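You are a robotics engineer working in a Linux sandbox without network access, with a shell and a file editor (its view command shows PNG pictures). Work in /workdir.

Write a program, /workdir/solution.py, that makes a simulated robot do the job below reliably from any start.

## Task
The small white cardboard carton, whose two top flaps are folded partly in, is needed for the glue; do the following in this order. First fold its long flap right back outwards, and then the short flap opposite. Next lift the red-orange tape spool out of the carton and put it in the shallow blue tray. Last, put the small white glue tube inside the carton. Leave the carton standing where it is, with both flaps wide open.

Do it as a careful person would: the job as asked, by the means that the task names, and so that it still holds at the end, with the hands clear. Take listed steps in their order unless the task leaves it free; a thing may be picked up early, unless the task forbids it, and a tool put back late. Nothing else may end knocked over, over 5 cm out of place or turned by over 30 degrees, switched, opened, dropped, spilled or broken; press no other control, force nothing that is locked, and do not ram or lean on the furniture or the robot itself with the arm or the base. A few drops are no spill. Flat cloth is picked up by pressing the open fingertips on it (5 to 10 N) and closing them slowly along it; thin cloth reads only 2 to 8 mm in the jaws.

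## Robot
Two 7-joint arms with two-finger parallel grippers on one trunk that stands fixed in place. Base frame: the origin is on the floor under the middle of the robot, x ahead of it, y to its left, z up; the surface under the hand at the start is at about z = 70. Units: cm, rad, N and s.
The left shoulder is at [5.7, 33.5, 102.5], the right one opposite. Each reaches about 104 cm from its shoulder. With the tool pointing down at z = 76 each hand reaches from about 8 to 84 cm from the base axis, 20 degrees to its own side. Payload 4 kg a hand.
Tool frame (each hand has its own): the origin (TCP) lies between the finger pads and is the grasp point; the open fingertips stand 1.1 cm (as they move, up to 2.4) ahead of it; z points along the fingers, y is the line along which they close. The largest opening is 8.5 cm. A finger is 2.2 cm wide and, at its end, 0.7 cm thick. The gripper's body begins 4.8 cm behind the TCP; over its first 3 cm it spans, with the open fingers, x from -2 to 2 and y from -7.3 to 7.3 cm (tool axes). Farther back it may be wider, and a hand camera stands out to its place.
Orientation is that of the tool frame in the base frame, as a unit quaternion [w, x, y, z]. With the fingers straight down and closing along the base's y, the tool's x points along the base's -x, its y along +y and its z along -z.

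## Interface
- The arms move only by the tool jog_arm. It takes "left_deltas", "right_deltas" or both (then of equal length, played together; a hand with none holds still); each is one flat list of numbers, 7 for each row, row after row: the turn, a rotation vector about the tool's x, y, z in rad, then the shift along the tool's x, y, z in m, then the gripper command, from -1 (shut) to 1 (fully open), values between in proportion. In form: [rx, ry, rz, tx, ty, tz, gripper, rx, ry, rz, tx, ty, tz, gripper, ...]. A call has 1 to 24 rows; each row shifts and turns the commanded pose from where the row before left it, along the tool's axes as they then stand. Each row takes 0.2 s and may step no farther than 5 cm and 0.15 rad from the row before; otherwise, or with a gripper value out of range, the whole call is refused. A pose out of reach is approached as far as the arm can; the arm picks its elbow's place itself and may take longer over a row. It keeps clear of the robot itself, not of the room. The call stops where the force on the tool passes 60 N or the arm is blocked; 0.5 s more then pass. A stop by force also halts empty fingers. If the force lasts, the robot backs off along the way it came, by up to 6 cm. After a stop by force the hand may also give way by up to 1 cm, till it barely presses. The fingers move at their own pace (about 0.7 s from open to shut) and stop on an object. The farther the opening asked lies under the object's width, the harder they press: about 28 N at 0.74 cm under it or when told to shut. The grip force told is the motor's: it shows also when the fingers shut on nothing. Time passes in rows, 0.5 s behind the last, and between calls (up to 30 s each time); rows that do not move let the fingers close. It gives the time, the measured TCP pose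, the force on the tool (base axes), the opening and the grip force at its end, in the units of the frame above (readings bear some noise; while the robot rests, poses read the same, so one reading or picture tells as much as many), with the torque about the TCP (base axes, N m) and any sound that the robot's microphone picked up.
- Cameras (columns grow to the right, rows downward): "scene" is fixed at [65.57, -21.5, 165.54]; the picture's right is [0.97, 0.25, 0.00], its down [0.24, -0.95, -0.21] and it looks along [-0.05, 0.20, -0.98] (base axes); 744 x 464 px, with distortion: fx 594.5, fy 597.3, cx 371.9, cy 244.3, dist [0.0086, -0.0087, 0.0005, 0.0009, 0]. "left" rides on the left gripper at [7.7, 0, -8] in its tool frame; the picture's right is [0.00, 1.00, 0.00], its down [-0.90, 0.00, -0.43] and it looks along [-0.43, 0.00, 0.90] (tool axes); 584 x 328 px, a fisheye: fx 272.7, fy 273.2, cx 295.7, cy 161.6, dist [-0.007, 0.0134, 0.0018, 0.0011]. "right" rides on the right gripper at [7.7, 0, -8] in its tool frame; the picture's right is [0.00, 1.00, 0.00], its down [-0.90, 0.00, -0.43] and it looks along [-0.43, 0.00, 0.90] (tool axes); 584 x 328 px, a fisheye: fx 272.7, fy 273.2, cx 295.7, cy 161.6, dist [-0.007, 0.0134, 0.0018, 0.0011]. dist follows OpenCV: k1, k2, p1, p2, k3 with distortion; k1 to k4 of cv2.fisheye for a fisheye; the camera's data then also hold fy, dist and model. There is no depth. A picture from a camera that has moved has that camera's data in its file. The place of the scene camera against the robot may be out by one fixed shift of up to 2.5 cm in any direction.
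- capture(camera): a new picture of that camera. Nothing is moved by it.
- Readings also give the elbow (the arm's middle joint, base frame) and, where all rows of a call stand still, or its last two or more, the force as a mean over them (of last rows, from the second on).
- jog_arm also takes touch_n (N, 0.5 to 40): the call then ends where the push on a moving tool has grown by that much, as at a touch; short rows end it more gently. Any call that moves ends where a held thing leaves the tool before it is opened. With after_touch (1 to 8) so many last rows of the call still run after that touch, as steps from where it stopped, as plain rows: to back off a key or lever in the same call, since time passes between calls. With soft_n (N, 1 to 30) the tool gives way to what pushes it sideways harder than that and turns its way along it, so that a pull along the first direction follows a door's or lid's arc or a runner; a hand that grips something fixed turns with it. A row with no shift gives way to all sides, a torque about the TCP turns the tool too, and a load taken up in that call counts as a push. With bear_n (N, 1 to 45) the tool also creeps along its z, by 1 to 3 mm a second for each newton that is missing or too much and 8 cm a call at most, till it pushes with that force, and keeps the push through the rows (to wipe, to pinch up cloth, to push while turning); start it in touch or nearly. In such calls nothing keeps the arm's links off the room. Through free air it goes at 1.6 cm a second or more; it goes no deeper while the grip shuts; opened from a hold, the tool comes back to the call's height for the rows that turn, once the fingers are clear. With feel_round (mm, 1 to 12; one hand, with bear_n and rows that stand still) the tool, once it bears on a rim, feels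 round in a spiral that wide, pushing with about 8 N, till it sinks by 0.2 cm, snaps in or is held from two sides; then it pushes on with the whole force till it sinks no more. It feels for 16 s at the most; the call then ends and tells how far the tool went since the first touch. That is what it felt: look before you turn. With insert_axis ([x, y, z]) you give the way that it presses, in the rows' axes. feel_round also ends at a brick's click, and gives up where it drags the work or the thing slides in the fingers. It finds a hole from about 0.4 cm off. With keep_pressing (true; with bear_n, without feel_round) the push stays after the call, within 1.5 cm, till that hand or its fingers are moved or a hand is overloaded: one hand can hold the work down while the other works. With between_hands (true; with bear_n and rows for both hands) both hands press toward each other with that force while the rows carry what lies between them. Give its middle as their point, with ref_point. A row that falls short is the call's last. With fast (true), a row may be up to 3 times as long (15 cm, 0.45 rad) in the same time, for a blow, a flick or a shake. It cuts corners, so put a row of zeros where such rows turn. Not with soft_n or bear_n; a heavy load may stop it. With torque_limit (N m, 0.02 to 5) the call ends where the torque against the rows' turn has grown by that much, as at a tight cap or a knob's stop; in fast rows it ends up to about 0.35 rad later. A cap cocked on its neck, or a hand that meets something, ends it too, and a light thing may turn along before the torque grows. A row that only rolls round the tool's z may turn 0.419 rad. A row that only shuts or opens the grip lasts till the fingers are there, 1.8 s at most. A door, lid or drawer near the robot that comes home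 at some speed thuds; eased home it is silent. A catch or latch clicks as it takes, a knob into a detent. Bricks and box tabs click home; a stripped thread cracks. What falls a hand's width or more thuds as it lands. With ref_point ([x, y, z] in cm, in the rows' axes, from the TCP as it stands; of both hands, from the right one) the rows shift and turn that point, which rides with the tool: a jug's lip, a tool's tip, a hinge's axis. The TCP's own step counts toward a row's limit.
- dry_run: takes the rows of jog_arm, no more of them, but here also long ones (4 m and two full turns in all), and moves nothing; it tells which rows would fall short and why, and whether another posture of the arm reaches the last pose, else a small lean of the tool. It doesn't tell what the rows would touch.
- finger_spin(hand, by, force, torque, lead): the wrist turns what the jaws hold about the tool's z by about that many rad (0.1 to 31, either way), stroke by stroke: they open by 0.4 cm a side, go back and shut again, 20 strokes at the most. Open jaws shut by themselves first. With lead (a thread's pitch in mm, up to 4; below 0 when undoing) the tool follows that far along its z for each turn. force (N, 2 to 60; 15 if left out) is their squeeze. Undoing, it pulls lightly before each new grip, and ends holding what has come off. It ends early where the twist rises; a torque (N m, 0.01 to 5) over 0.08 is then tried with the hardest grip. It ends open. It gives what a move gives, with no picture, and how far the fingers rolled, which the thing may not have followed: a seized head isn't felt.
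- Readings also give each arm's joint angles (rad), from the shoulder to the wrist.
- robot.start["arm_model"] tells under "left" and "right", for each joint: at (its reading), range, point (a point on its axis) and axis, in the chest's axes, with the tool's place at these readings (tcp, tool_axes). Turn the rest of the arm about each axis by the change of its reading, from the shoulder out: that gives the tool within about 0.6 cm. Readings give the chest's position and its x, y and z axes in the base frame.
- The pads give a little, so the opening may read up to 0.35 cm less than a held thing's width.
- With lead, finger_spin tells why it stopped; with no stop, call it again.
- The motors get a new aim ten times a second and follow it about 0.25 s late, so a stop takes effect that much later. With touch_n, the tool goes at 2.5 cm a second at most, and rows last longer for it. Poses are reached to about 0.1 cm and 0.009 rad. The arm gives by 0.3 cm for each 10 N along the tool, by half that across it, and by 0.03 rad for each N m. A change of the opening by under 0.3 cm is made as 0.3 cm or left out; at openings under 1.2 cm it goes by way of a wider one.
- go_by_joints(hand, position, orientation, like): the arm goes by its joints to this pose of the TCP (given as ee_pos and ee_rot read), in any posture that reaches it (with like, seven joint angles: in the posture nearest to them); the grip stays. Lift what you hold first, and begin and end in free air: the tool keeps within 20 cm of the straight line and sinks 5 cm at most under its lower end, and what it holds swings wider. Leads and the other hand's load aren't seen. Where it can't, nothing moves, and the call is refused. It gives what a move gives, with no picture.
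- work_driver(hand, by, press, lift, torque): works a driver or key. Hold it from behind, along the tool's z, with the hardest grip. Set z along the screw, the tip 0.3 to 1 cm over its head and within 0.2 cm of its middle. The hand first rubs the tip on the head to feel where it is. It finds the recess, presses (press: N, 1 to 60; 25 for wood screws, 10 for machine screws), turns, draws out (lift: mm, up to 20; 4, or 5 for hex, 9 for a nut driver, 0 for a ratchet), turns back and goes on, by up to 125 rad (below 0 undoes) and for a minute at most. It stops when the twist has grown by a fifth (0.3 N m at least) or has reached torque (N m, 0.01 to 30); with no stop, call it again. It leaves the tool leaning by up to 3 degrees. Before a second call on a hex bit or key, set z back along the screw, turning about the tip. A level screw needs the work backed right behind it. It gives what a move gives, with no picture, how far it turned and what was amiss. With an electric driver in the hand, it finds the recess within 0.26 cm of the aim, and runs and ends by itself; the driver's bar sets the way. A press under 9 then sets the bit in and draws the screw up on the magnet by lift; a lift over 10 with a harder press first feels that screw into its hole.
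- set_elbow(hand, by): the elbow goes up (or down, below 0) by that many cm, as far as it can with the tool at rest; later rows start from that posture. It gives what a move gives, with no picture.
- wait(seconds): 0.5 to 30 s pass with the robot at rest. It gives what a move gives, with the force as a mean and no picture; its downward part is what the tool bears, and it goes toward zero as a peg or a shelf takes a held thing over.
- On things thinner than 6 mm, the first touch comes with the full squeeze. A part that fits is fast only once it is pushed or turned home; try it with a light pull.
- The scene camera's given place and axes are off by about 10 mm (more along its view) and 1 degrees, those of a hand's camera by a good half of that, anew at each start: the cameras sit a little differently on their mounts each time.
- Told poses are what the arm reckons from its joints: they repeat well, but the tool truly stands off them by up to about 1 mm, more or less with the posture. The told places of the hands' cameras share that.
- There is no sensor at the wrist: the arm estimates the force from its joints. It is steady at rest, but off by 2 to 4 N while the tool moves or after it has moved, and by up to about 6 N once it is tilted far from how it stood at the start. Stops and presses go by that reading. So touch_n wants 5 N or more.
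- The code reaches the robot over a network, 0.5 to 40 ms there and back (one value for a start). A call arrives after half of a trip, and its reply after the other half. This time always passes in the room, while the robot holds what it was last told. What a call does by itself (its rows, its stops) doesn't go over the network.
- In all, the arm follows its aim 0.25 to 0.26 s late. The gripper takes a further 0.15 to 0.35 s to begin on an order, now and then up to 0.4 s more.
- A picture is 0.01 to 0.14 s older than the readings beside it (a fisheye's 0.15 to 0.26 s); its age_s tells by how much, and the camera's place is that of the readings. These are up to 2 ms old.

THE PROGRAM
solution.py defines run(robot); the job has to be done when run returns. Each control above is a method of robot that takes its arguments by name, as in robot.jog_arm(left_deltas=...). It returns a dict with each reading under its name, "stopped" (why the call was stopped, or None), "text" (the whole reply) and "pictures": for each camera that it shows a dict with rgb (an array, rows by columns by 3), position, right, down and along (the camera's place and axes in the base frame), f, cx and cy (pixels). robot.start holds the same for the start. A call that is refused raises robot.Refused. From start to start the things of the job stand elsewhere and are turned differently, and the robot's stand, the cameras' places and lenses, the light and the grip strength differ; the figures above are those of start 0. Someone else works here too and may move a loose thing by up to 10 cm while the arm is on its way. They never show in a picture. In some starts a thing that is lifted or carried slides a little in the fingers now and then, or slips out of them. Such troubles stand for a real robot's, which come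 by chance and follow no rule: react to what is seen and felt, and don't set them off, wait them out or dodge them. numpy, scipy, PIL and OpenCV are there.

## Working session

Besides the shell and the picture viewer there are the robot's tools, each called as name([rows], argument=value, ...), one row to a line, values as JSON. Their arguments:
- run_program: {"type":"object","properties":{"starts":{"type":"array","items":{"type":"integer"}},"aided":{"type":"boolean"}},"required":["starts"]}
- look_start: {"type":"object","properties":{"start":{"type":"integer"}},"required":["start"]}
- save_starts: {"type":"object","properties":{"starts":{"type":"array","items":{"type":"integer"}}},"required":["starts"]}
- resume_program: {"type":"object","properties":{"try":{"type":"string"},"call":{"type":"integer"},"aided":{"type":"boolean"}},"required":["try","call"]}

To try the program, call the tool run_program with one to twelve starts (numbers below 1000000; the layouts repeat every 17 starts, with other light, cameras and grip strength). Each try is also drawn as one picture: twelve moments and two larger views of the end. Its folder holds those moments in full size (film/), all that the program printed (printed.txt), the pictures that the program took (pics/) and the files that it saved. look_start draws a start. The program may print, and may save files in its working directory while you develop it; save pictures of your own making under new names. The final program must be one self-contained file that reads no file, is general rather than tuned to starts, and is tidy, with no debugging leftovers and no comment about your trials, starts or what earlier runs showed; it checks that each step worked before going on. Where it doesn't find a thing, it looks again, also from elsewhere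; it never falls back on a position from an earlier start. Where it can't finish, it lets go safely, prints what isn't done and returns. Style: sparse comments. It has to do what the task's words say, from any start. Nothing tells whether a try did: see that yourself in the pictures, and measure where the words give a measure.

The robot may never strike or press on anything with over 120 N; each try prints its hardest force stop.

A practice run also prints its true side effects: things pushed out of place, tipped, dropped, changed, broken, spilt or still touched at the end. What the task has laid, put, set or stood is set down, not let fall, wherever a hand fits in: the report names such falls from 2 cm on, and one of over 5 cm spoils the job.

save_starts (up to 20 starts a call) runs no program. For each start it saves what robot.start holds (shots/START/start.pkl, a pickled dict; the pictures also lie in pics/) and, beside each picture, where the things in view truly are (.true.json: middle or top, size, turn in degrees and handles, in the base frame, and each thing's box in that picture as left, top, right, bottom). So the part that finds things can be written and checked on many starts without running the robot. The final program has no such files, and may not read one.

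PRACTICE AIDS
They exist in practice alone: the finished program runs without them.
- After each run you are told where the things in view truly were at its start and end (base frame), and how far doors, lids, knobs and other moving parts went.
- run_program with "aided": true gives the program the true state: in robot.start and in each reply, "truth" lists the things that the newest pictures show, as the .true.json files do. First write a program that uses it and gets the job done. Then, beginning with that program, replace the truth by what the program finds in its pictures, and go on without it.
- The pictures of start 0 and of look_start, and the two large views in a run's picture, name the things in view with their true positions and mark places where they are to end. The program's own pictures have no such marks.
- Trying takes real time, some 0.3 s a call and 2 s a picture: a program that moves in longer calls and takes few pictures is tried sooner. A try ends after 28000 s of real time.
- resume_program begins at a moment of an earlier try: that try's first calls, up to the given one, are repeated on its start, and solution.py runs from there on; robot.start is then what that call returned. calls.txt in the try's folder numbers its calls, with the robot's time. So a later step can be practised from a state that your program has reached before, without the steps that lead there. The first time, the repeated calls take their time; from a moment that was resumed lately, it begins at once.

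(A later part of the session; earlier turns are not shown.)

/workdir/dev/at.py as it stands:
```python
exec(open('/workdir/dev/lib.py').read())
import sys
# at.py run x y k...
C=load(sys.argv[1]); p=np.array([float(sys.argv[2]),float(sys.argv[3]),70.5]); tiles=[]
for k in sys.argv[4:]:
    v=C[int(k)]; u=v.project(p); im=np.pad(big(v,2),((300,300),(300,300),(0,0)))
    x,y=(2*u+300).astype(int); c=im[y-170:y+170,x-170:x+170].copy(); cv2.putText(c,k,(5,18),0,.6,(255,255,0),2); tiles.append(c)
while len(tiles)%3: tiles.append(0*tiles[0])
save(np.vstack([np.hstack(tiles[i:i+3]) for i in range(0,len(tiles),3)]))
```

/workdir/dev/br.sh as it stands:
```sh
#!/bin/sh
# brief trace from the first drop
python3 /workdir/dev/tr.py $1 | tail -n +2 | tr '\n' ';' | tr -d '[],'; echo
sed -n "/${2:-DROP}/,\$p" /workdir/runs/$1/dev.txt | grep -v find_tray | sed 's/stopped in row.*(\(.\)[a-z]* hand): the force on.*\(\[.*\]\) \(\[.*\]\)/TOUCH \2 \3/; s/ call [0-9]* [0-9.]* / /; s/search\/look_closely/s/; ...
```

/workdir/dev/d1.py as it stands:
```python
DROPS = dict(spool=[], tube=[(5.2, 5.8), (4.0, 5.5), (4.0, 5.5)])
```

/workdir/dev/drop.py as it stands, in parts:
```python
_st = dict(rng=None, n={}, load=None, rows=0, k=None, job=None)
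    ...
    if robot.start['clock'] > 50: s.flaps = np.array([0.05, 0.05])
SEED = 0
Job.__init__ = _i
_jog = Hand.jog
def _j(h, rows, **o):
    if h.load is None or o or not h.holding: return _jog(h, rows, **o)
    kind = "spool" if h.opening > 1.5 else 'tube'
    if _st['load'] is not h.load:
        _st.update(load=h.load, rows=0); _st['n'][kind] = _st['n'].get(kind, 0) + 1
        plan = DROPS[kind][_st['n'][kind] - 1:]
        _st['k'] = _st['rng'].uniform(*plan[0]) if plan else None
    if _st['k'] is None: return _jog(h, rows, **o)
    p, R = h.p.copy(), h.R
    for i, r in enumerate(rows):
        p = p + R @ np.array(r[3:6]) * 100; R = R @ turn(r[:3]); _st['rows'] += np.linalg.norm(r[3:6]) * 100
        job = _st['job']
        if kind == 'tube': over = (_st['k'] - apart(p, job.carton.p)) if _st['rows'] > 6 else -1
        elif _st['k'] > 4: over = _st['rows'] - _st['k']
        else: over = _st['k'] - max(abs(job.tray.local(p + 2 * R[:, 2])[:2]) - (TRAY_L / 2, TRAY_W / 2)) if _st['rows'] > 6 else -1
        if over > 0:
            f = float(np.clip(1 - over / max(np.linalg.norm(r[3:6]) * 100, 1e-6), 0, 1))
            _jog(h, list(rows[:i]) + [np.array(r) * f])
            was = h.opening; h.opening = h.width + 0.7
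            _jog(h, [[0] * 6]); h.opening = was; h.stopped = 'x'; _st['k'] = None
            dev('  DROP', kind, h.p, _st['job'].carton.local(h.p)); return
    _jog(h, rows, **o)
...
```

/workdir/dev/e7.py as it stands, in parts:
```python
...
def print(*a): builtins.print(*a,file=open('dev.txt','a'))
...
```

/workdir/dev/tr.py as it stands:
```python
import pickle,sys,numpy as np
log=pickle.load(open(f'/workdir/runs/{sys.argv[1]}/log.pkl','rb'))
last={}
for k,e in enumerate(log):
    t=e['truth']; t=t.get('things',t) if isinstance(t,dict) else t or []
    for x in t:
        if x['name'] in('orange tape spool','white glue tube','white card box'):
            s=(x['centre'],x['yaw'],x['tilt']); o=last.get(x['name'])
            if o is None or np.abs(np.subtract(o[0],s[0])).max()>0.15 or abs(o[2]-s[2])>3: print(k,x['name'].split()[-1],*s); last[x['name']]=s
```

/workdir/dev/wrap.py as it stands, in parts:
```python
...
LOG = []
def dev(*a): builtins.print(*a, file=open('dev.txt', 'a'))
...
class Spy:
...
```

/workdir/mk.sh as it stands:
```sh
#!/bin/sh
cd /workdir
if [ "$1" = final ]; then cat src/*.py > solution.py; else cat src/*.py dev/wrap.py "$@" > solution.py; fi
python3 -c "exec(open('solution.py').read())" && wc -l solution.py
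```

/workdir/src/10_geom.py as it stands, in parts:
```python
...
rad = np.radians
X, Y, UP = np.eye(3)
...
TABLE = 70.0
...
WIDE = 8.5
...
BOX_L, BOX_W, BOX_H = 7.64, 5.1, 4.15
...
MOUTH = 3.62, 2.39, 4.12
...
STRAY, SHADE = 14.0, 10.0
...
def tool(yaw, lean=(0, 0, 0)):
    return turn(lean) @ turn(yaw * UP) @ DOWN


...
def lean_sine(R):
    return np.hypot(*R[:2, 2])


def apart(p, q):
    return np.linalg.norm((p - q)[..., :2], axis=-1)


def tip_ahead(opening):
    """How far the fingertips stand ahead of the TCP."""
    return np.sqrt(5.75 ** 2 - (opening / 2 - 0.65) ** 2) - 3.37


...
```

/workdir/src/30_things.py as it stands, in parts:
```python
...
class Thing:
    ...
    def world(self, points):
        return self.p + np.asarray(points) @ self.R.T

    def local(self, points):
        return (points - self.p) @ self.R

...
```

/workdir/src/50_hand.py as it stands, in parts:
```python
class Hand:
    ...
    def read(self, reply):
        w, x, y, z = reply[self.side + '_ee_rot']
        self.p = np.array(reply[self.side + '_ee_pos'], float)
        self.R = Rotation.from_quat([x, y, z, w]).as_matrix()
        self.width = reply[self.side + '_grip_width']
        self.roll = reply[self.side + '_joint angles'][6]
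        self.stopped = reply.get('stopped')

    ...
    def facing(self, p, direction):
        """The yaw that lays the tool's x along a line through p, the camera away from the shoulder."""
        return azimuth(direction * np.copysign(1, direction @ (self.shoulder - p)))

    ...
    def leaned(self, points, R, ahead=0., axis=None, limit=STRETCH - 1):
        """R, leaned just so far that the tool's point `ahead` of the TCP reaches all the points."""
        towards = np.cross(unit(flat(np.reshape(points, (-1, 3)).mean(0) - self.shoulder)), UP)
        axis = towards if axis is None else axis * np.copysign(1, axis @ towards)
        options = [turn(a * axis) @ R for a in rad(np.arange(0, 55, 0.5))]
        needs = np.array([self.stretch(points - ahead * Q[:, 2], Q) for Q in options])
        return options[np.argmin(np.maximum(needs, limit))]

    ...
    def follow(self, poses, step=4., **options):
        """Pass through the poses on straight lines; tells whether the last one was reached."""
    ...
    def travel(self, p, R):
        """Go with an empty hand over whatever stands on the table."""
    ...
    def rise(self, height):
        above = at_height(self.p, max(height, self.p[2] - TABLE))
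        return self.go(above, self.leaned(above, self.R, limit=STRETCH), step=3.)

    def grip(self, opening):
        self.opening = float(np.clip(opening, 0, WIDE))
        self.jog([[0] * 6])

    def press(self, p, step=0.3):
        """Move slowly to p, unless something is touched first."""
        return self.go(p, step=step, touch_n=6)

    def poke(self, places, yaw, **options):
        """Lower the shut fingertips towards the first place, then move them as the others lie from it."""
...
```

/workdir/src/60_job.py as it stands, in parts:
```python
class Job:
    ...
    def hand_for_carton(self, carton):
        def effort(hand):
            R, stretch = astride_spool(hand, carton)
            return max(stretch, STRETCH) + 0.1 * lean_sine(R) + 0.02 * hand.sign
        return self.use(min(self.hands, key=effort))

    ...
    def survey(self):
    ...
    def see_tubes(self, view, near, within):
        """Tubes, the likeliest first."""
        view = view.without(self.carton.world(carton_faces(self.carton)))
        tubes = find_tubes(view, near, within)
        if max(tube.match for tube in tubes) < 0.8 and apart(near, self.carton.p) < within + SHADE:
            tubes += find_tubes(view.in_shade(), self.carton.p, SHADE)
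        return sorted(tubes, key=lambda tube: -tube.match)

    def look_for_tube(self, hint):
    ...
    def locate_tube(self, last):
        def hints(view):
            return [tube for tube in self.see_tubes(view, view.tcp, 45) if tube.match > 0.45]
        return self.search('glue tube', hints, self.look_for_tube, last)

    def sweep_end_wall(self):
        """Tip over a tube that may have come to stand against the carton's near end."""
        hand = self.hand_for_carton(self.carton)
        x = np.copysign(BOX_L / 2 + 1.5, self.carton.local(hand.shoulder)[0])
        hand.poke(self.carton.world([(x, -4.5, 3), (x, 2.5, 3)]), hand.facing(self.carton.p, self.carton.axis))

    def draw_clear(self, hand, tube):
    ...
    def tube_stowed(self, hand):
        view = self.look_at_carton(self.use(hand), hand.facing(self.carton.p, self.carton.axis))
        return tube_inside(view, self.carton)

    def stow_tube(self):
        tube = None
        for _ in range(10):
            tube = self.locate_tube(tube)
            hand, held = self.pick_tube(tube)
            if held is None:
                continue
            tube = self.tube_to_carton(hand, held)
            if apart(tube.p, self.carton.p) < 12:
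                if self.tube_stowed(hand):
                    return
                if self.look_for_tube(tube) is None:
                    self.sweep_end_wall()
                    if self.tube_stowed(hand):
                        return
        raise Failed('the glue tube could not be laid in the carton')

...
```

run_program(starts=[140,141,142,143,144,145,146,147,148,149,150,151])

```text
start 140: the program ran to its end; ended at 160 s after 104 calls; force stops 0; side effects: none; picture: runs/030_start140/film.png
truly, at the start (base frame, cm): white box lid middle [73.0, 0.7, 76.8], turned to 125.0 degrees (shut 175.0, open 0.0); white box flap middle [73.0, -1.4, 75.9], turned to -125.0 degrees (shut -170.0, open 0.0); orange tape spool middle [73.0, 0.0, 71.4], turned -90.0 degrees; board tray top [58.5, -13.9, 70.2], turned 175.0 degrees; white glue tube middle [57.9, 40.6, 70.5], turned 124.0 degrees; white card box middle [73.0, 0.0, 72.1], turned 0.0 degrees; blue board tray middle [58.5, -13.9, 71.2], turned 175.0 degrees
truly, at the end (base frame, cm): white box lid middle [73.1, 5.7, 74.3], turned to 2.9 degrees (shut 175.0, open 0.0); white box flap middle [73.1, -4.5, 74.2], turned to -1.6 degrees (shut -170.0, open 0.0); orange tape spool middle [58.4, -14.0, 71.5], turned -160.0 degrees; board tray top [58.5, -13.9, 70.2], turned 176.0 degrees; white glue tube middle [73.1, -0.1, 70.6], turned -1.0 degrees; white card box middle [73.1, 0.0, 72.1], turned 0.0 degrees; grey scrap tray middle [56.3, -65.2, 71.2], turned -90.0 degrees; steel alcohol dish middle [68.2, -60.2, 71.6], turned -90.0 degrees; blue board tray middle [58.5, -13.9, 71.2], turned 176.0 degrees
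truly, parts that move: white box lid turns from 175 (shut) to 0 (open) degrees: 125 at the start, 2.9 to 125 on the way, 2.9 at the end; white box flap turns from -170 (shut) to 0 (open) degrees: -125 at the start, -125 to -1.6 on the way, -1.6 at the end
The job is done.

start 141: the program ran to its end; ended at 166 s after 105 calls; force stops 0; side effects: none; picture: runs/030_start141/film.png
truly, at the start (base frame, cm): white box lid middle [73.0, 5.7, 76.8], turned to 125.0 degrees (shut 175.0, open 0.0); white box flap middle [73.0, 3.6, 75.9], turned to -125.0 degrees (shut -170.0, open 0.0); orange tape spool middle [73.0, 5.0, 71.4], turned -90.0 degrees; board tray top [74.2, -18.8, 70.2], turned 60.0 degrees; white glue tube middle [60.6, 45.8, 70.5], turned -52.0 degrees; white card box middle [73.0, 5.0, 72.1], turned 0.0 degrees; blue board tray middle [74.2, -18.8, 71.2], turned 60.0 degrees; empty red can middle [81.6, 50.4, 76.8], turned -132.0 degrees
truly, at the end (base frame, cm): white box lid middle [73.0, 10.6, 74.3], turned to 2.5 degrees (shut 175.0, open 0.0); white box flap middle [73.0, 0.4, 74.2], turned to -2.2 degrees (shut -170.0, open 0.0); orange tape spool middle [74.4, -19.1, 71.5], turned -168.0 degrees; board tray top [74.2, -18.8, 70.2], turned 60.0 degrees; white glue tube middle [73.0, 4.9, 70.6], turned -179.0 degrees; white card box middle [73.0, 5.0, 72.1], turned 0.0 degrees; grey scrap tray middle [56.3, -60.2, 71.2], turned -90.0 degrees; steel alcohol dish middle [68.2, -55.2, 71.6], turned -90.0 degrees; sponge middle [68.0, -65.8, 71.6]; blue phone cover middle [57.5, -74.5, 71.1], turned 0.0 degrees
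truly, parts that move: white box lid turns from 175 (shut) to 0 (open) degrees: 125 at the start, 2.5 to 125 on the way, 2.5 at the end; white box flap turns from -170 (shut) to 0 (open) degrees: -125 at the start, -125 to -2.2 on the way, -2.2 at the end; pliers handle turns from 0 (shut) to 38 (open) degrees: 0 at the start, 0 to 0 on the way, 0 at the end; foil tape tail turns from 0 (shut) to 100 (open) degrees: -0.2 at the start, -0.2 to -0.2 on the way, -0.2 at the end; curved tweezers arm turns from 0 (shut) to 4 (open) degrees: -0 at the start, -0 to -0 on the way, -0 at the end
The job is done.

start 142: the program ran to its end; ended at 137 s after 90 calls; force stops 0; side effects: none; picture: runs/030_start142/film.png
truly, at the start (base frame, cm): white box lid middle [73.0, -4.3, 76.8], turned to 125.0 degrees (shut 175.0, open 0.0); white box flap middle [73.0, -6.4, 75.9], turned to -125.0 degrees (shut -170.0, open 0.0); orange tape spool middle [73.0, -5.0, 71.4], turned -90.0 degrees; board tray top [62.8, -38.5, 70.2], turned 17.0 degrees; white glue tube middle [59.0, 12.3, 70.5], turned 14.0 degrees; white card box middle [73.0, -5.0, 72.1], turned 0.0 degrees; blue board tray middle [62.8, -38.5, 71.2], turned 17.0 degrees
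truly, at the end (base frame, cm): white box lid middle [73.0, 0.6, 74.3], turned to 3.3 degrees (shut 175.0, open 0.0); white box flap middle [73.0, -9.6, 74.2], turned to -2.6 degrees (shut -170.0, open 0.0); orange tape spool middle [63.0, -38.7, 71.5], turned -90.0 degrees; board tray top [62.8, -38.5, 70.2], turned 17.0 degrees; white glue tube middle [73.0, -5.1, 70.6], turned -3.0 degrees; white card box middle [73.0, -5.1, 72.1], turned 0.0 degrees; blue board tray middle [62.8, -38.5, 71.2], turned 17.0 degrees; grey scrap tray middle [56.3, -70.2, 71.2], turned -90.0 degrees; steel alcohol dish middle [68.2, -65.2, 71.6], turned -90.0 degrees
truly, parts that move: white box lid turns from 175 (shut) to 0 (open) degrees: 125 at the start, 3.3 to 125 on the way, 3.3 at the end; white box flap turns from -170 (shut) to 0 (open) degrees: -125 at the start, -125 to -2.6 on the way, -2.6 at the end; near board catch slides from 0 (shut) to 1 (open) mm: -0 at the start, -0 to -0 on the way, -0 at the end
The job is done.

start 143: the program ran to its end; ended at 155 s after 94 calls; force stops 0; side effects: none; picture: runs/030_start143/film.png
truly, at the start (base frame, cm): white box lid middle [73.0, 5.7, 76.8], turned to 125.0 degrees (shut 175.0, open 0.0); white box flap middle [73.0, 3.6, 75.9], turned to -125.0 degrees (shut -170.0, open 0.0); orange tape spool middle [73.0, 5.0, 71.4], turned -90.0 degrees; board tray top [65.6, -12.0, 70.2], turned 95.0 degrees; white glue tube middle [66.1, 6.1, 70.5], turned 74.0 degrees; white card box middle [73.0, 5.0, 72.1], turned 0.0 degrees; blue board tray middle [65.6, -12.0, 71.2], turned 95.0 degrees; empty red can middle [81.6, 50.4, 76.8], turned -132.0 degrees; white backlight panel middle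 [91.7, 37.6, 71.3], turned -128.0 degrees
truly, at the end (base frame, cm): white box lid middle [73.0, 10.6, 74.3], turned to 3.0 degrees (shut 175.0, open 0.0); white box flap middle [73.0, 0.4, 74.2], turned to -1.4 degrees (shut -170.0, open 0.0); orange tape spool middle [65.9, -12.1, 71.5], turned -162.0 degrees; board tray top [65.6, -12.0, 70.2], turned 95.0 degrees; white glue tube middle [73.1, 5.0, 70.6], turned 180.0 degrees; white card box middle [73.0, 5.0, 72.1], turned 0.0 degrees; grey scrap tray middle [56.3, -60.2, 71.2], turned -90.0 degrees; steel alcohol dish middle [68.2, -55.2, 71.6], turned -90.0 degrees; sponge middle [68.0, -65.8, 71.6]
truly, parts that move: white box lid turns from 175 (shut) to 0 (open) degrees: 125 at the start, 3 to 125 on the way, 3 at the end; white box flap turns from -170 (shut) to 0 (open) degrees: -125 at the start, -125 to -1.4 on the way, -1.4 at the end; pliers handle turns from 0 (shut) to 38 (open) degrees: 0 at the start, 0 to 0 on the way, 0 at the end
The job is done.

start 144: the program ran to its end; ended at 132 s after 85 calls; force stops 0; side effects: none; picture: runs/030_start144/film.png
truly, at the start (base frame, cm): white box lid middle [68.0, 0.7, 76.8], turned to 125.0 degrees (shut 175.0, open 0.0); white box flap middle [68.0, -1.4, 75.9], turned to -125.0 degrees (shut -170.0, open 0.0); orange tape spool middle [68.0, 0.0, 71.4], turned -90.0 degrees; board tray top [69.2, -30.8, 70.2], turned 153.0 degrees; white glue tube middle [52.0, 22.7, 70.5], turned -29.0 degrees; white card box middle [68.0, 0.0, 72.1], turned 0.0 degrees; blue board tray middle [69.2, -30.8, 71.2], turned 153.0 degrees; empty red can middle [76.6, 45.4, 76.8], turned -132.0 degrees
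truly, at the end (base frame, cm): white box lid middle [68.0, 5.6, 74.3], turned to 3.7 degrees (shut 175.0, open 0.0); white box flap middle [67.9, -4.6, 74.2], turned to -0.8 degrees (shut -170.0, open 0.0); orange tape spool middle [68.9, -31.1, 71.5], turned -90.0 degrees; board tray top [69.2, -30.8, 70.2], turned 153.0 degrees; white glue tube middle [67.9, -0.1, 70.6], turned -1.0 degrees; white card box middle [68.0, 0.0, 72.1], turned 0.0 degrees; grey scrap tray middle [51.3, -65.2, 71.2], turned -90.0 degrees; steel alcohol dish middle [63.2, -60.2, 71.6], turned -90.0 degrees; blue board tray middle [69.2, -30.8, 71.2], turned 153.0 degrees; empty red can middle [76.6, 45.4, 76.8], turned -132.0 degrees; sponge middle [63.0, -70.8, 71.6]
truly, parts that move: white box lid turns from 175 (shut) to 0 (open) degrees: 125 at the start, 3.7 to 125 on the way, 3.7 at the end; white box flap turns from -170 (shut) to 0 (open) degrees: -125 at the start, -125 to -0.8 on the way, -0.8 at the end; pliers handle turns from 0 (shut) to 38 (open) degrees: 0 at the start, 0 to 0 on the way, 0 at the end
The job is done.

start 145: the program ran to its end; ended at 1277 s after 618 calls; force stops 0; side effects: none; picture: runs/030_start145/film.png
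truly, at the start (base frame, cm): white box lid middle [68.0, -4.3, 76.8], turned to 125.0 degrees (shut 175.0, open 0.0); white box flap middle [68.0, -6.4, 75.9], turned to -125.0 degrees (shut -170.0, open 0.0); orange tape spool middle [68.0, -5.0, 71.4], turned -90.0 degrees; board tray top [52.5, -31.1, 70.2], turned 122.0 degrees; white glue tube middle [49.8, 25.6, 70.5], turned -15.0 degrees; white card box middle [68.0, -5.0, 72.1], turned 0.0 degrees; blue board tray middle [52.5, -31.1, 71.2], turned 122.0 degrees; empty red can middle [76.6, 40.4, 76.8], turned -132.0 degrees
truly, at the end (base frame, cm): white box lid middle [67.9, 0.6, 74.3], turned to 2.4 degrees (shut 175.0, open 0.0); white box flap middle [68.0, -9.5, 74.2], turned to -0.7 degrees (shut -170.0, open 0.0); orange tape spool middle [53.1, -31.1, 71.5], turned -89.0 degrees; board tray top [52.5, -31.1, 70.2], turned 122.0 degrees; white glue tube middle [65.4, -6.5, 73.0], turned 52.0 degrees; white card box middle [68.0, -5.0, 72.1], turned 1.0 degrees; blue board tray middle [52.5, -31.1, 71.2], turned 122.0 degrees; grey scrap tray middle [51.3, -70.2, 71.2], turned -90.0 degrees; empty red can middle [76.6, 40.4, 76.8], turned -132.0 degrees; steel alcohol dish middle [63.2, -65.2, 71.6], turned -90.0 degrees
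truly, parts that move: white box lid turns from 175 (shut) to 0 (open) degrees: 125 at the start, 2.4 to 125 on the way, 2.4 at the end; white box flap turns from -170 (shut) to 0 (open) degrees: -125 at the start, -125 to -0.7 on the way, -0.7 at the end; pliers handle turns from 0 (shut) to 38 (open) degrees: 0 at the start, 0 to 0 on the way, 0 at the end; screen press knob slides from 0 (shut) to 54 (open) mm: -0 at the start, -0 to -0 on the way, -0 at the end
Stopped: the glue tube was not found. Not done: putting the glue tube in the carton; checking that both flaps are still wide open.

start 146: the program ran to its end; ended at 139 s after 88 calls; force stops 0; side effects: none; picture: runs/030_start146/film.png
truly, at the start (base frame, cm): white box lid middle [73.0, 0.7, 76.8], turned to 125.0 degrees (shut 175.0, open 0.0); white box flap middle [73.0, -1.4, 75.9], turned to -125.0 degrees (shut -170.0, open 0.0); orange tape spool middle [73.0, 0.0, 71.4], turned -90.0 degrees; board tray top [65.7, -31.3, 70.2], turned 131.0 degrees; white glue tube middle [62.6, 6.4, 70.5], turned -134.0 degrees; white card box middle [73.0, 0.0, 72.1], turned 0.0 degrees; blue board tray middle [65.7, -31.3, 71.2], turned 131.0 degrees; steel alcohol dish middle [68.2, -60.2, 71.6], turned -90.0 degrees; narrow charger lead tip middle [84.3, -44.3, 70.3], turned 179.0 degrees; grey scrap tray middle [56.3, -65.2, 71.2], turned -90.0 degrees
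truly, at the end (base frame, cm): white box lid middle [73.1, 5.6, 74.2], turned to 1.7 degrees (shut 175.0, open 0.0); white box flap middle [73.1, -4.6, 74.2], turned to -3.1 degrees (shut -170.0, open 0.0); orange tape spool middle [65.8, -31.4, 71.5], turned 179.0 degrees; board tray top [65.7, -31.3, 70.2], turned 131.0 degrees; white glue tube middle [73.1, 0.0, 70.6], turned 179.0 degrees; white card box middle [73.1, -0.1, 72.1], turned 0.0 degrees; blue board tray middle [65.7, -31.3, 71.2], turned 131.0 degrees; grey scrap tray middle [56.3, -65.2, 71.2], turned -90.0 degrees; steel alcohol dish middle [68.2, -60.2, 71.6], turned -90.0 degrees
truly, parts that move: white box lid turns from 175 (shut) to 0 (open) degrees: 125 at the start, 1.7 to 125 on the way, 1.7 at the end; white box flap turns from -170 (shut) to 0 (open) degrees: -125 at the start, -125 to -3.1 on the way, -3.1 at the end; pliers handle turns from 0 (shut) to 38 (open) degrees: 0 at the start, 0 to 0 on the way, 0 at the end; foil tape tail turns from 0 (shut) to 100 (open) degrees: -0.2 at the start, -0.2 to -0.2 on the way, -0.2 at the end; foil tape tail turns from 0 (shut) to 100 (open) degrees: -0.2 at the start, -0.2 to -0.2 on the way, -0.2 at the end; foil tape tail turns from 0 (shut) to 100 (open) degrees: 0.2 at the start, 0.2 to 0.2 on the way, 0.2 at the end; curved tweezers arm turns from 0 (shut) to 4 (open) degrees: -0 at the start, -0 to -0 on the way, -0 at the end
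The job is done.

start 147: the program ran to its end; ended at 164 s after 113 calls; force stops 0; side effects: none; picture: runs/030_start147/film.png
truly, at the start (base frame, cm): white box lid middle [68.0, 0.7, 76.8], turned to 125.0 degrees (shut 175.0, open 0.0); white box flap middle [68.0, -1.4, 75.9], turned to -125.0 degrees (shut -170.0, open 0.0); orange tape spool middle [68.0, 0.0, 71.4], turned -90.0 degrees; board tray top [61.9, -19.1, 70.2], turned -63.0 degrees; white glue tube middle [67.2, 23.7, 70.5], turned -59.0 degrees; white card box middle [68.0, 0.0, 72.1], turned 0.0 degrees; blue board tray middle [61.9, -19.1, 71.2], turned -63.0 degrees
truly, at the end (base frame, cm): white box lid middle [68.1, 5.6, 74.2], turned to 1.4 degrees (shut 175.0, open 0.0); white box flap middle [68.1, -4.5, 74.2], turned to -0.4 degrees (shut -170.0, open 0.0); orange tape spool middle [62.1, -19.0, 71.5], turned -95.0 degrees; board tray top [61.9, -19.1, 70.2], turned -63.0 degrees; white glue tube middle [68.0, 0.0, 70.6], turned 0.0 degrees; white card box middle [68.1, 0.0, 72.1], turned 0.0 degrees; grey scrap tray middle [51.3, -65.2, 71.2], turned -90.0 degrees; steel alcohol dish middle [63.2, -60.2, 71.6], turned -90.0 degrees; blue board tray middle [61.9, -19.1, 71.2], turned -63.0 degrees; empty red can middle [76.6, 45.4, 76.8], turned -132.0 degrees; sponge middle [63.0, -70.8, 71.6]
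truly, parts that move: white box lid turns from 175 (shut) to 0 (open) degrees: 125 at the start, 1.4 to 125 on the way, 1.4 at the end; white box flap turns from -170 (shut) to 0 (open) degrees: -125 at the start, -125 to -0.4 on the way, -0.4 at the end; pliers handle turns from 0 (shut) to 38 (open) degrees: 0 at the start, 0 to 0 on the way, 0 at the end
The job is done.

start 148: the program ran to its end; ended at 178 s after 123 calls; force stops 0; side effects: none; picture: runs/030_start148/film.png
truly, at the start (base frame, cm): white box lid middle [73.0, -4.3, 76.8], turned to 125.0 degrees (shut 175.0, open 0.0); white box flap middle [73.0, -6.4, 75.9], turned to -125.0 degrees (shut -170.0, open 0.0); orange tape spool middle [73.0, -5.0, 71.4], turned -90.0 degrees; board tray top [61.7, -48.3, 70.2], turned -71.0 degrees; white glue tube middle [67.4, 7.0, 70.5], turned 15.0 degrees; white card box middle [73.0, -5.0, 72.1], turned 0.0 degrees; blue board tray middle [61.7, -48.3, 71.2], turned -71.0 degrees; empty red can middle [81.6, 40.4, 76.8], turned -132.0 degrees
truly, at the end (base frame, cm): white box lid middle [73.0, 0.6, 74.3], turned to 2.1 degrees (shut 175.0, open 0.0); white box flap middle [73.0, -9.5, 74.3], turned to -3.3 degrees (shut -170.0, open 0.0); orange tape spool middle [62.1, -48.6, 71.5], turned -90.0 degrees; board tray top [61.7, -48.3, 70.2], turned -71.0 degrees; white glue tube middle [72.9, -5.0, 70.6], turned 0.0 degrees; white card box middle [73.0, -5.0, 72.1], turned 0.0 degrees; blue board tray middle [61.7, -48.3, 71.2], turned -71.0 degrees; grey scrap tray middle [56.3, -70.2, 71.2], turned -90.0 degrees; steel alcohol dish middle [68.2, -65.2, 71.6], turned -90.0 degrees
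truly, parts that move: white box lid turns from 175 (shut) to 0 (open) degrees: 125 at the start, 2.1 to 125 on the way, 2.1 at the end; white box flap turns from -170 (shut) to 0 (open) degrees: -125 at the start, -125 to -3.3 on the way, -3.3 at the end
The job is done.

start 149: the program ran to its end; ended at 154 s after 98 calls; force stops 0; side effects: none; picture: runs/030_start149/film.png
truly, at the start (base frame, cm): white box lid middle [78.0, 5.7, 76.8], turned to 125.0 degrees (shut 175.0, open 0.0); white box flap middle [78.0, 3.6, 75.9], turned to -125.0 degrees (shut -170.0, open 0.0); orange tape spool middle [78.0, 5.0, 71.4], turned -90.0 degrees; board tray top [77.5, -15.7, 70.2], turned 97.0 degrees; white glue tube middle [69.5, 22.2, 70.5], turned -62.0 degrees; white card box middle [78.0, 5.0, 72.1], turned 0.0 degrees; blue board tray middle [77.5, -15.7, 71.2], turned 97.0 degrees
truly, at the end (base frame, cm): white box lid middle [78.0, 10.8, 74.2], turned to 0.6 degrees (shut 175.0, open 0.0); white box flap middle [78.1, 0.6, 74.1], turned to 0.0 degrees (shut -170.0, open 0.0); orange tape spool middle [77.1, -15.9, 71.5], turned -34.0 degrees; board tray top [77.5, -15.7, 70.2], turned 97.0 degrees; white glue tube middle [78.0, 5.2, 70.7], turned -179.0 degrees; white card box middle [78.0, 5.1, 72.1], turned 0.0 degrees; grey scrap tray middle [61.3, -60.2, 71.2], turned -90.0 degrees; steel alcohol dish middle [73.2, -55.2, 71.6], turned -90.0 degrees
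truly, parts that move: white box lid turns from 175 (shut) to 0 (open) degrees: 125 at the start, 0.6 to 125 on the way, 0.6 at the end; white box flap turns from -170 (shut) to 0 (open) degrees: -125 at the start, -125 to 0 on the way, 0 at the end
The job is done.

start 150: the program ran to its end; ended at 124 s after 80 calls; force stops 0; side effects: none; picture: runs/030_start150/film.png
truly, at the start (base frame, cm): white box lid middle [73.0, -4.3, 76.8], turned to 125.0 degrees (shut 175.0, open 0.0); white box flap middle [73.0, -6.4, 75.9], turned to -125.0 degrees (shut -170.0, open 0.0); orange tape spool middle [73.0, -5.0, 71.4], turned -90.0 degrees; board tray top [59.9, -42.7, 70.2], turned -48.0 degrees; white glue tube middle [57.9, 20.5, 70.5], turned -38.0 degrees; white card box middle [73.0, -5.0, 72.1], turned 0.0 degrees; blue board tray middle [59.9, -42.7, 71.2], turned -48.0 degrees; empty red can middle [81.6, 40.4, 76.8], turned -132.0 degrees
truly, at the end (base frame, cm): white box lid middle [73.0, 0.6, 74.2], turned to 1.4 degrees (shut 175.0, open 0.0); white box flap middle [73.0, -9.6, 74.2], turned to -1.8 degrees (shut -170.0, open 0.0); orange tape spool middle [59.1, -36.6, 71.5], turned -90.0 degrees; board tray top [60.2, -42.4, 70.2], turned -48.0 degrees; white glue tube middle [72.9, -5.0, 70.6], turned 1.0 degrees; white card box middle [73.0, -5.1, 72.1], turned 0.0 degrees; blue board tray middle [60.2, -42.4, 71.2], turned -48.0 degrees; grey scrap tray middle [56.3, -70.2, 71.2], turned -90.0 degrees; steel alcohol dish middle [68.2, -65.2, 71.6], turned -90.0 degrees
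truly, parts that move: white box lid turns from 175 (shut) to 0 (open) degrees: 125 at the start, 1.4 to 125 on the way, 1.4 at the end; white box flap turns from -170 (shut) to 0 (open) degrees: -125 at the start, -125 to -1.8 on the way, -1.8 at the end; near board catch slides from 0 (shut) to 1 (open) mm: -0 at the start, -0 to -0 on the way, -0 at the end
The job is done.

start 151: the program ran to its end; ended at 129 s after 83 calls; force stops 0; side effects: none; picture: runs/030_start151/film.png
truly, at the start (base frame, cm): white box lid middle [73.0, -4.3, 76.8], turned to 125.0 degrees (shut 175.0, open 0.0); white box flap middle [73.0, -6.4, 75.9], turned to -125.0 degrees (shut -170.0, open 0.0); orange tape spool middle [73.0, -5.0, 71.4], turned -90.0 degrees; board tray top [59.7, -35.9, 70.2], turned -176.0 degrees; white glue tube middle [58.8, 15.5, 70.5], turned 176.0 degrees; white card box middle [73.0, -5.0, 72.1], turned 0.0 degrees; blue board tray middle [59.7, -35.9, 71.2], turned -176.0 degrees; narrow charger lead tip middle [84.3, -49.3, 70.3], turned 179.0 degrees
truly, at the end (base frame, cm): white box lid middle [73.1, 0.6, 74.1], turned to -0.0 degrees (shut 175.0, open 0.0); white box flap middle [73.0, -9.6, 74.1], turned to 0.0 degrees (shut -170.0, open 0.0); orange tape spool middle [59.5, -35.0, 71.5], turned -90.0 degrees; board tray top [59.7, -35.9, 70.2], turned -175.0 degrees; white glue tube middle [73.2, -5.2, 70.6], turned -179.0 degrees; white card box middle [73.1, -5.1, 72.1], turned 0.0 degrees; blue board tray middle [59.7, -35.9, 71.2], turned -175.0 degrees; grey scrap tray middle [56.3, -70.2, 71.2], turned -90.0 degrees; steel alcohol dish middle [68.2, -65.2, 71.6], turned -90.0 degrees
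truly, parts that move: white box lid turns from 175 (shut) to 0 (open) degrees: 125 at the start, -0 to 125 on the way, -0 at the end; white box flap turns from -170 (shut) to 0 (open) degrees: -125 at the start, -125 to 0 on the way, 0 at the end; pliers handle turns from 0 (shut) to 38 (open) degrees: 0 at the start, 0 to 0 on the way, 0 at the end; foil tape tail turns from 0 (shut) to 100 (open) degrees: -0.2 at the start, -0.2 to -0.2 on the way, -0.2 at the end; foil tape tail turns from 0 (shut) to 100 (open) degrees: -0.2 at the start, -0.2 to -0.2 on the way, -0.2 at the end; foil tape tail turns from 0 (shut) to 100 (open) degrees: 0.2 at the start, 0.2 to 0.2 on the way, 0.2 at the end; curved tweezers arm turns from 0 (shut) to 4 (open) degrees: -0 at the start, -0 to -0 on the way, -0 at the end
The job is done.
```

```bash
cd /workdir && sh dev/br.sh 030_start145 "pick_tube" 26; python3 dev/at.py 030_start145 66 -5.5 12 13 14 15 16 17
```

```text
LOOK 13 left pick_tube [49.86 25.56 80.39]
tubes [49.86 25.61 70.39] yaw -15 tilt 7 m 0.99
grip 2.2 -> 2.24 [49.85 25.56 80.39] lean 0
grip 0.7 -> 1.2 [49.94 25.69 72.5 ] lean 0
STOP call 87 tube_to_carton/carry stopped in row 3 (left hand): the held thing left the tool; the commanded po
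grip 0.7 -> 0.56 [67.98 -4.96 78.23] lean 0
LOOK 14 left tube_stowed/look_at_carton [67.47 -4.79 84.95]
carton [68.04 -5.05 70. ] yaw 1 tilt 0 m 0.97 flaps [ 2. -1.]
tube_inside False
LOOK 15 right look_for_tube [67.9 -4.86 86.91]
carton [68. -5. 70.] yaw 1 tilt 0 m 0.93 flaps [ 2. -1.]
tubes [60.42 -9.99 70.56] yaw 60 tilt 0 m 0.27 | [73.11 1.19 70.56] yaw 78 tilt 0 m 0.17
tubes [60.42 -9.86 70.6 ] yaw 60 tilt 1 m 0.24 | [63.39 -6.22 70.56] yaw -135 tilt 0 m 0.17
LOOK 16 right look_for_tube [67.91 -4.9 87.05]
carton [67.93 -5.03 70. ] yaw 1 tilt 0 m 0.99 flaps [ 2. -1.]
tubes [70.86 9.06 70.56] yaw -22 tilt 0 m 0.25 | [ 71.35 -14.58 70.56] yaw 37 tilt 0 m 0.21
tubes [73.92 -5.37 70.6 ] yaw 83 tilt 1 m 0.30 | [73.57 -8.1 70.56] yaw 75 tilt 0 m 0.17
LOOK 17 right look_for_tube [67.93 -4.95 93.05]
carton [68.06 -5. 70. ] yaw 1 tilt 0 m 0.93 flaps [ 1. -1.]
tubes [73.51 -6.39 70.6 ] yaw -96 tilt 1 m 0.20 | [73.09 -1.35 70.38] yaw -73 tilt 7 m 0.20
tubes [73.35 -3.63 70.6 ] yaw -85 tilt 1 m 0.21 | [ 60.76 -10.3 70.6 ] yaw 60 tilt 1 m 0.19
LOOK 18 left tube_stowed/look_at_carton [67.73 -4.73 85.09]
carton [68.02 -5.07 70. ] yaw 1 tilt 0 m 0.96 flaps [ 2. -1.]
tube_inside False
LOOK 19 right locate_tube/search/look_for_tube [67.98 -4.97 86.73]
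carton [68.01 -4.98 70. ] yaw 1 tilt 0 m 0.97 flaps [ 2. -0.]Traceback (most recent call last):
  File "/workdir/dev/at.py", line 7, in <module>
    x,y=(2*u+300).astype(int); c=im[y-170:y+170,x-170:x+170].copy(); cv2.putText(c,k,(5,18),0,.6,(255,255,0),2); tiles.append(c)
                                                                     ~~~~~~~~~~~^^^^^^^^^^^^^^^^^^^^^^^^^^^^^^^
cv2.error: OpenCV(4.12.0) :-1: error: (-5:Bad argument) in function 'putText'
> Overload resolution failed:
>  - Layout of the output array img is incompatible with cv::Mat
>  - Expected Ptr<cv::UMat> for argument 'img'
```

View /workdir/v/a.png

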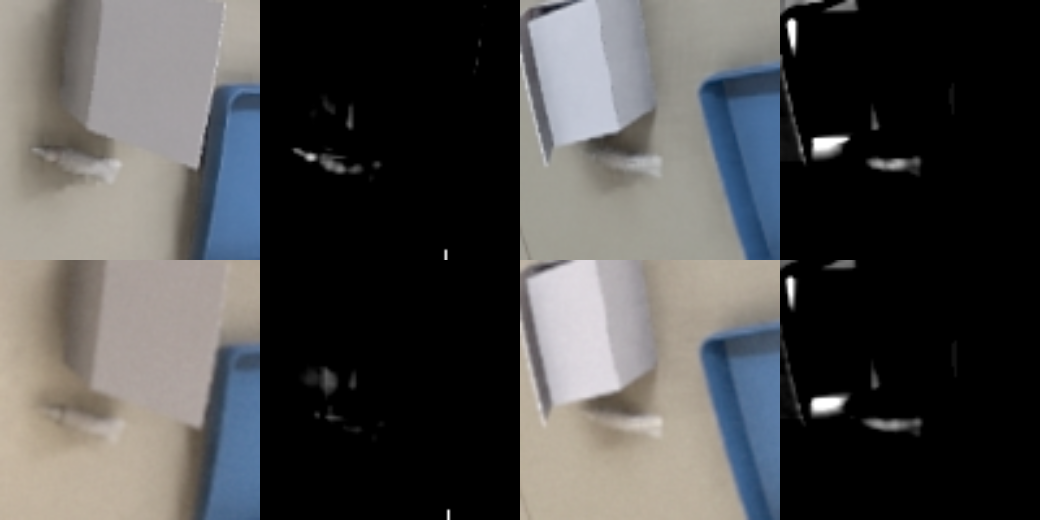

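```bash
cd /workdir && python3 dev/at.py 030_start145 66.5 -5.5 14 15 16 17 18 19; sed -n 84,90p runs/030_start145/calls.txt; grep "STOP call 87" runs/030_start145/dev.txt
```

```text
84 127.3 s jog_arm
85 128.4 s jog_arm
86 131.7 s jog_arm
87 133.1 s jog_arm
88 133.8 s jog_arm
89 134.7 s jog_arm
90 136.0 s jog_arm
   STOP call 87 stow_tube/tube_to_carton/carry stopped in row 3 (left hand): the held thing left the tool; the commanded pose is now the  [67.99 -4.94 78.22] [ 42.02 -41.95  97.96]
```

View /workdir/v/a.png

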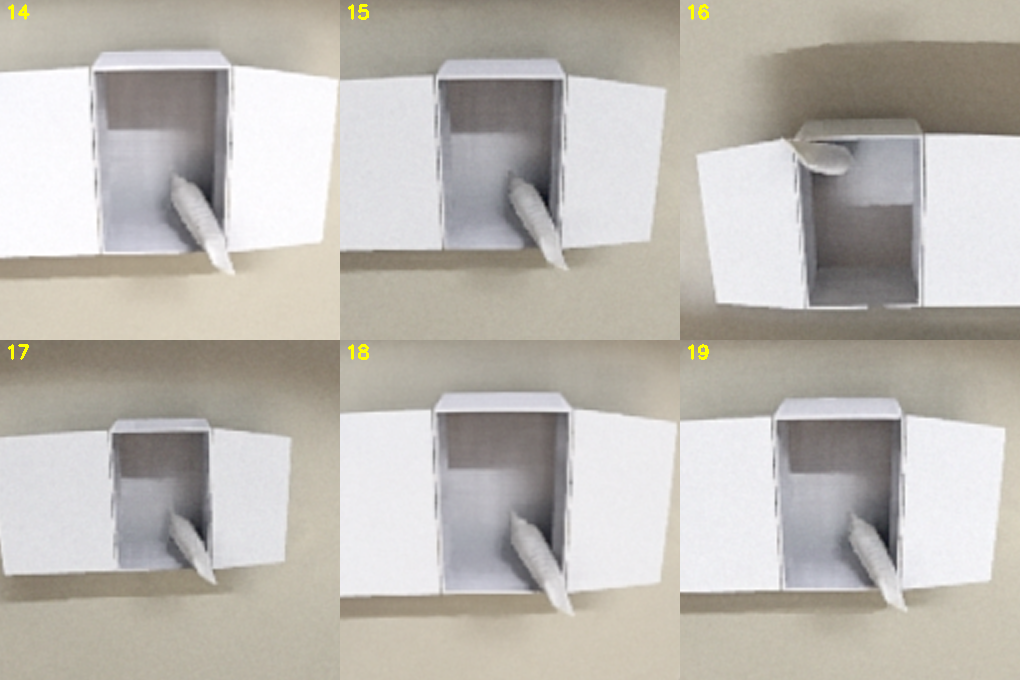

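```bash
cd /workdir && grep -c "pick_tube" runs/030_start145/dev.txt; python3 - <<'E'
def sub(p,a,b):
    s=open(p).read(); assert s.count(a)==1,(p,a); open(p,'w').write(s.replace(a,b))
sub('src/60_job.py','''    def sweep_end_wall(self):
        """Tip over a tube that may have come to stand against the carton's near end."""
        hand = self.hand_for_carton(self.carton)
        x = np.copysign(BOX_L / 2 + 1.5, self.carton.local(hand.shoulder)[0])
        hand.poke(self.carton.world([(x, -4.5, 3), (x, 2.5, 3)]), hand.facing(self.carton.p, self.carton.axis))
''','''    def lay_down_tube(self):
        """Bring down a tube that may stand against an end wall: sweep the outside, then feel over the rim."""
        carton, hand = self.carton, self.hand_for_carton(self.carton)
        near, yaw = np.sign(carton.local(hand.shoulder)[0]), hand.facing(carton.p, carton.axis)
        hand.poke(carton.world([(near * (BOX_L / 2 + 1.5), y, 3) for y in (-4.5, 2.5)]), yaw)
        for end in (near, -near):
            tips = carton.world([(end * x, 0, BOX_H + 0.35) for x in (MOUTH[0] - 0.5, -1.2)])
            R = hand.leaned(tips, tool(yaw), tip_ahead(0), carton.across)
            start, goal = tips - tip_ahead(0) * R[:, 2] + 1.1 * lean_sine(R) * UP
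            hand.opening = WIDE
            hand.travel(start + 4 * UP, R)
            hand.press(start)
            hand.grip(0.3)
            if hand.holding:
                hand.follow([(start + 0.4 * UP, R), (goal + 0.4 * UP, R), (goal, R)], 0.5)
                hand.grip(2)
            hand.rise(13)
''')
sub('src/60_job.py','''            if apart(tube.p, self.carton.p) < 12:
                if self.tube_stowed(hand):
                    return
                if self.look_for_tube(tube) is None:
                    self.sweep_end_wall()
                    if self.tube_stowed(hand):
                        return
''','''            if apart(tube.p, self.carton.p) < 12:
                if tube.p[2] < TABLE + BOX_H and self.tube_stowed(hand):
                    return
                if self.look_for_tube(tube) is None:
                    self.lay_down_tube()
                    if self.tube_stowed(hand):
                        return
''')
E
./mk.sh; cat > dev/t1.py <<'E'

def run(robot):
    np.set_printoptions(precision=2, suppress=True)
    robot = Spy(robot)
    job = Job(robot); job.flaps = rad([2., 2.]); h = job.hands[0]
    h.rise(14); job.survey()
    job.lay_down_tube()
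    print(job.tube_stowed(h))
    pickle.dump(LOG, open('log.pkl', 'wb'))
E
./mk.sh dev/t1.py
```

```text
3
1280 solution.py
1289 solution.py
```

resume_program(try="030_start145", call=89)

```text
start 145: the program ran to its end; ended at 191 s after 32 calls; force stops 0; side effects: none; picture: runs/031_start145/film.png
truly, at the start (base frame, cm): white box lid middle [68.0, -4.3, 76.8], turned to 125.0 degrees (shut 175.0, open 0.0); white box flap middle [68.0, -6.4, 75.9], turned to -125.0 degrees (shut -170.0, open 0.0); orange tape spool middle [68.0, -5.0, 71.4], turned -90.0 degrees; board tray top [52.5, -31.1, 70.2], turned 122.0 degrees; white glue tube middle [49.8, 25.6, 70.5], turned -15.0 degrees; white card box middle [68.0, -5.0, 72.1], turned 0.0 degrees; blue board tray middle [52.5, -31.1, 71.2], turned 122.0 degrees; empty red can middle [76.6, 40.4, 76.8], turned -132.0 degrees
truly, at the end (base frame, cm): white box lid middle [67.9, 0.6, 74.3], turned to 2.3 degrees (shut 175.0, open 0.0); white box flap middle [68.0, -9.5, 74.2], turned to -0.6 degrees (shut -170.0, open 0.0); orange tape spool middle [53.1, -31.1, 71.5], turned -89.0 degrees; board tray top [52.5, -31.1, 70.2], turned 122.0 degrees; white glue tube middle [67.9, -5.2, 70.7], turned 0.0 degrees; white card box middle [67.9, -5.0, 72.1], turned 1.0 degrees; blue board tray middle [52.5, -31.1, 71.2], turned 122.0 degrees; black phone back cover middle [90.9, 21.7, 70.2], turned -52.0 degrees; small ivory phone shell middle [87.9, 25.1, 70.9], turned -95.0 degrees; white backlight panel middle [86.7, 27.6, 71.3], turned -128.0 degrees; grey scrap tray middle [51.3, -70.2, 71.2], turned -90.0 degrees; steel alcohol dish middle [63.2, -65.2, 71.6],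 turned -90.0 degrees; half-peeled display middle [89.2, 30.4, 71.2], turned -122.0 degrees; white tablet back cover middle [88.1, 32.2, 70.7], turned -89.0 degrees
truly, parts that move: white box lid turns from 175 (shut) to 0 (open) degrees: 125 at the start, 2.3 to 125 on the way, 2.3 at the end; white box flap turns from -170 (shut) to 0 (open) degrees: -125 at the start, -125 to -0.6 on the way, -0.6 at the end; pliers handle turns from 0 (shut) to 38 (open) degrees: 0 at the start, 0 to 0 on the way, 0 at the end; foil tape tail turns from 0 (shut) to 100 (open) degrees: -0.2 at the start, -0.2 to -0.2 on the way, -0.2 at the end; foil tape tail turns from 0 (shut) to 100 (open) degrees: 0.2 at the start, 0.2 to 0.2 on the way, 0.2 at the end; straight tweezers arm turns from 0 (shut) to 4 (open) degrees: -0 at the start, -0 to -0 on the way, -0 at the end; foil tape tail turns from 0 (shut) to 100 (open) degrees: -0.2 at the start, -0.2 to -0.2 on the way, -0.2 at the end
True
```

```bash
cd /workdir && grep "grip\|STOP" runs/031_start145/dev.txt | cut -c1-150; grep -n -B2 -A4 "pick_tube" runs/030_start145/dev.txt | tail -22 | cut -c1-150
```

```text
     grip 0.3 -> 1.04 [64.81 -5.05 76.73] lean 0
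     grip 2 -> 2.0 [69.21 -4.98 76.86] lean 0
     grip 0.3 -> 0.28 [71.1  -4.95 76.85] lean 0
43-LOOK 12 call 74 113.3 left locate_tube/search/look_for_tube [50.04 25.63 87.01]
44-     find_tubes [49.94 25.55 70.38] yaw -15 tilt 7 m 1.00
45:LOOK 13 call 77 116.7 left stow_tube/pick_tube [49.86 25.56 80.39]
46-     find_tubes [49.86 25.61 70.39] yaw -15 tilt 7 m 0.99
47-     grip 2.2 -> 2.24 [49.85 25.56 80.39] lean 0
48-     grip 0.7 -> 1.2 [49.94 25.69 72.5 ] lean 0
49-   STOP call 87 stow_tube/tube_to_carton/carry stopped in row 3 (left hand): the held thing left the tool; the commanded pose is now the  [67.99 -4
--
226-LOOK 80 call 380 764.4 right locate_tube/search/look_for_tube [ 60.4  -65.94  93.  ]
227-     find_tubes [ 58.82 -65.24  70.6 ] yaw 57 tilt 1 m 0.73 | [ 57.41 -69.65  70.56] yaw 90 tilt 0 m 0.52
228:LOOK 81 call 384 770.9 right stow_tube/pick_tube [ 58.82 -65.18  80.65]
229-     find_tubes [ 58.71 -65.84  70.6 ] yaw -90 tilt 1 m 0.50 | [ 58.2  -66.23  70.59] yaw -29 tilt 1 m 0.38
230-     grip 2.2 -> 2.2 [ 58.82 -65.19  80.65] lean 0
231:   STOP call 389 stow_tube/pick_tube stopped in row 9 (right hand): the force on the tool changed by as much as was asked; the  [42.   41.87 97.91
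232-     grip 2.2 -> 2.2 [ 58.75 -65.92  74.69] lean 0
233-LOOK 82 call 394 783.7 right locate_tube/search/look_for_tube [ 58.89 -65.22  86.89]
234-     find_tubes [ 58.3  -63.73  70.56] yaw 113 tilt 0 m 0.38 | [ 66.13 -69.14  70.55] yaw -148 tilt 0 m 0.22
235-LOOK 83 call 399 794.4 right locate_tube/search/look_for_tube [ 58.83 -65.27  87.12]
```

```bash
cd /workdir && python3 - <<'E'
def sub(p,a,b):
    s=open(p).read(); assert s.count(a)==1,(p,a); open(p,'w').write(s.replace(a,b))
sub('src/60_job.py',"""            return [tube for tube in self.see_tubes(view, view.tcp, 45) if tube.match > 0.45]
""","""            near, within = (view.tcp, 45) if last is None else (last.p, 2 * STRAY)
            return [tube for tube in self.see_tubes(view, near, within) if tube.match > 0.45]
""")
sub('dev/drop.py',"""        if over > 0:
""","""        if over > 0 and kind == 'tube' and DYN:
            g = lambda o: 2 * o / WIDE - 1
            d = [float(v) for j, r in enumerate(rows) for v in (*r, g(h.opening if j < i else h.width + 0.6))]
            h.read(h.robot.jog_arm(**{h.side + '_deltas': d})); h.stopped = 'x'; dev('  DROP dyn', _st['k'], i, len(rows)); _st['k'] = None
            return
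        if over > 0:
""")
sub('dev/drop.py',"SEED = 0\n","SEED = 0\nDYN = False\n")
E
echo "DYN = False
DROPS = dict(spool=[], tube=[(2.6, 4.2), (2.6, 4.2), (2.6, 4.2)])" > dev/d1.py; ./mk.sh dev/drop.py dev/d1.py
```

```text
1326 solution.py
```

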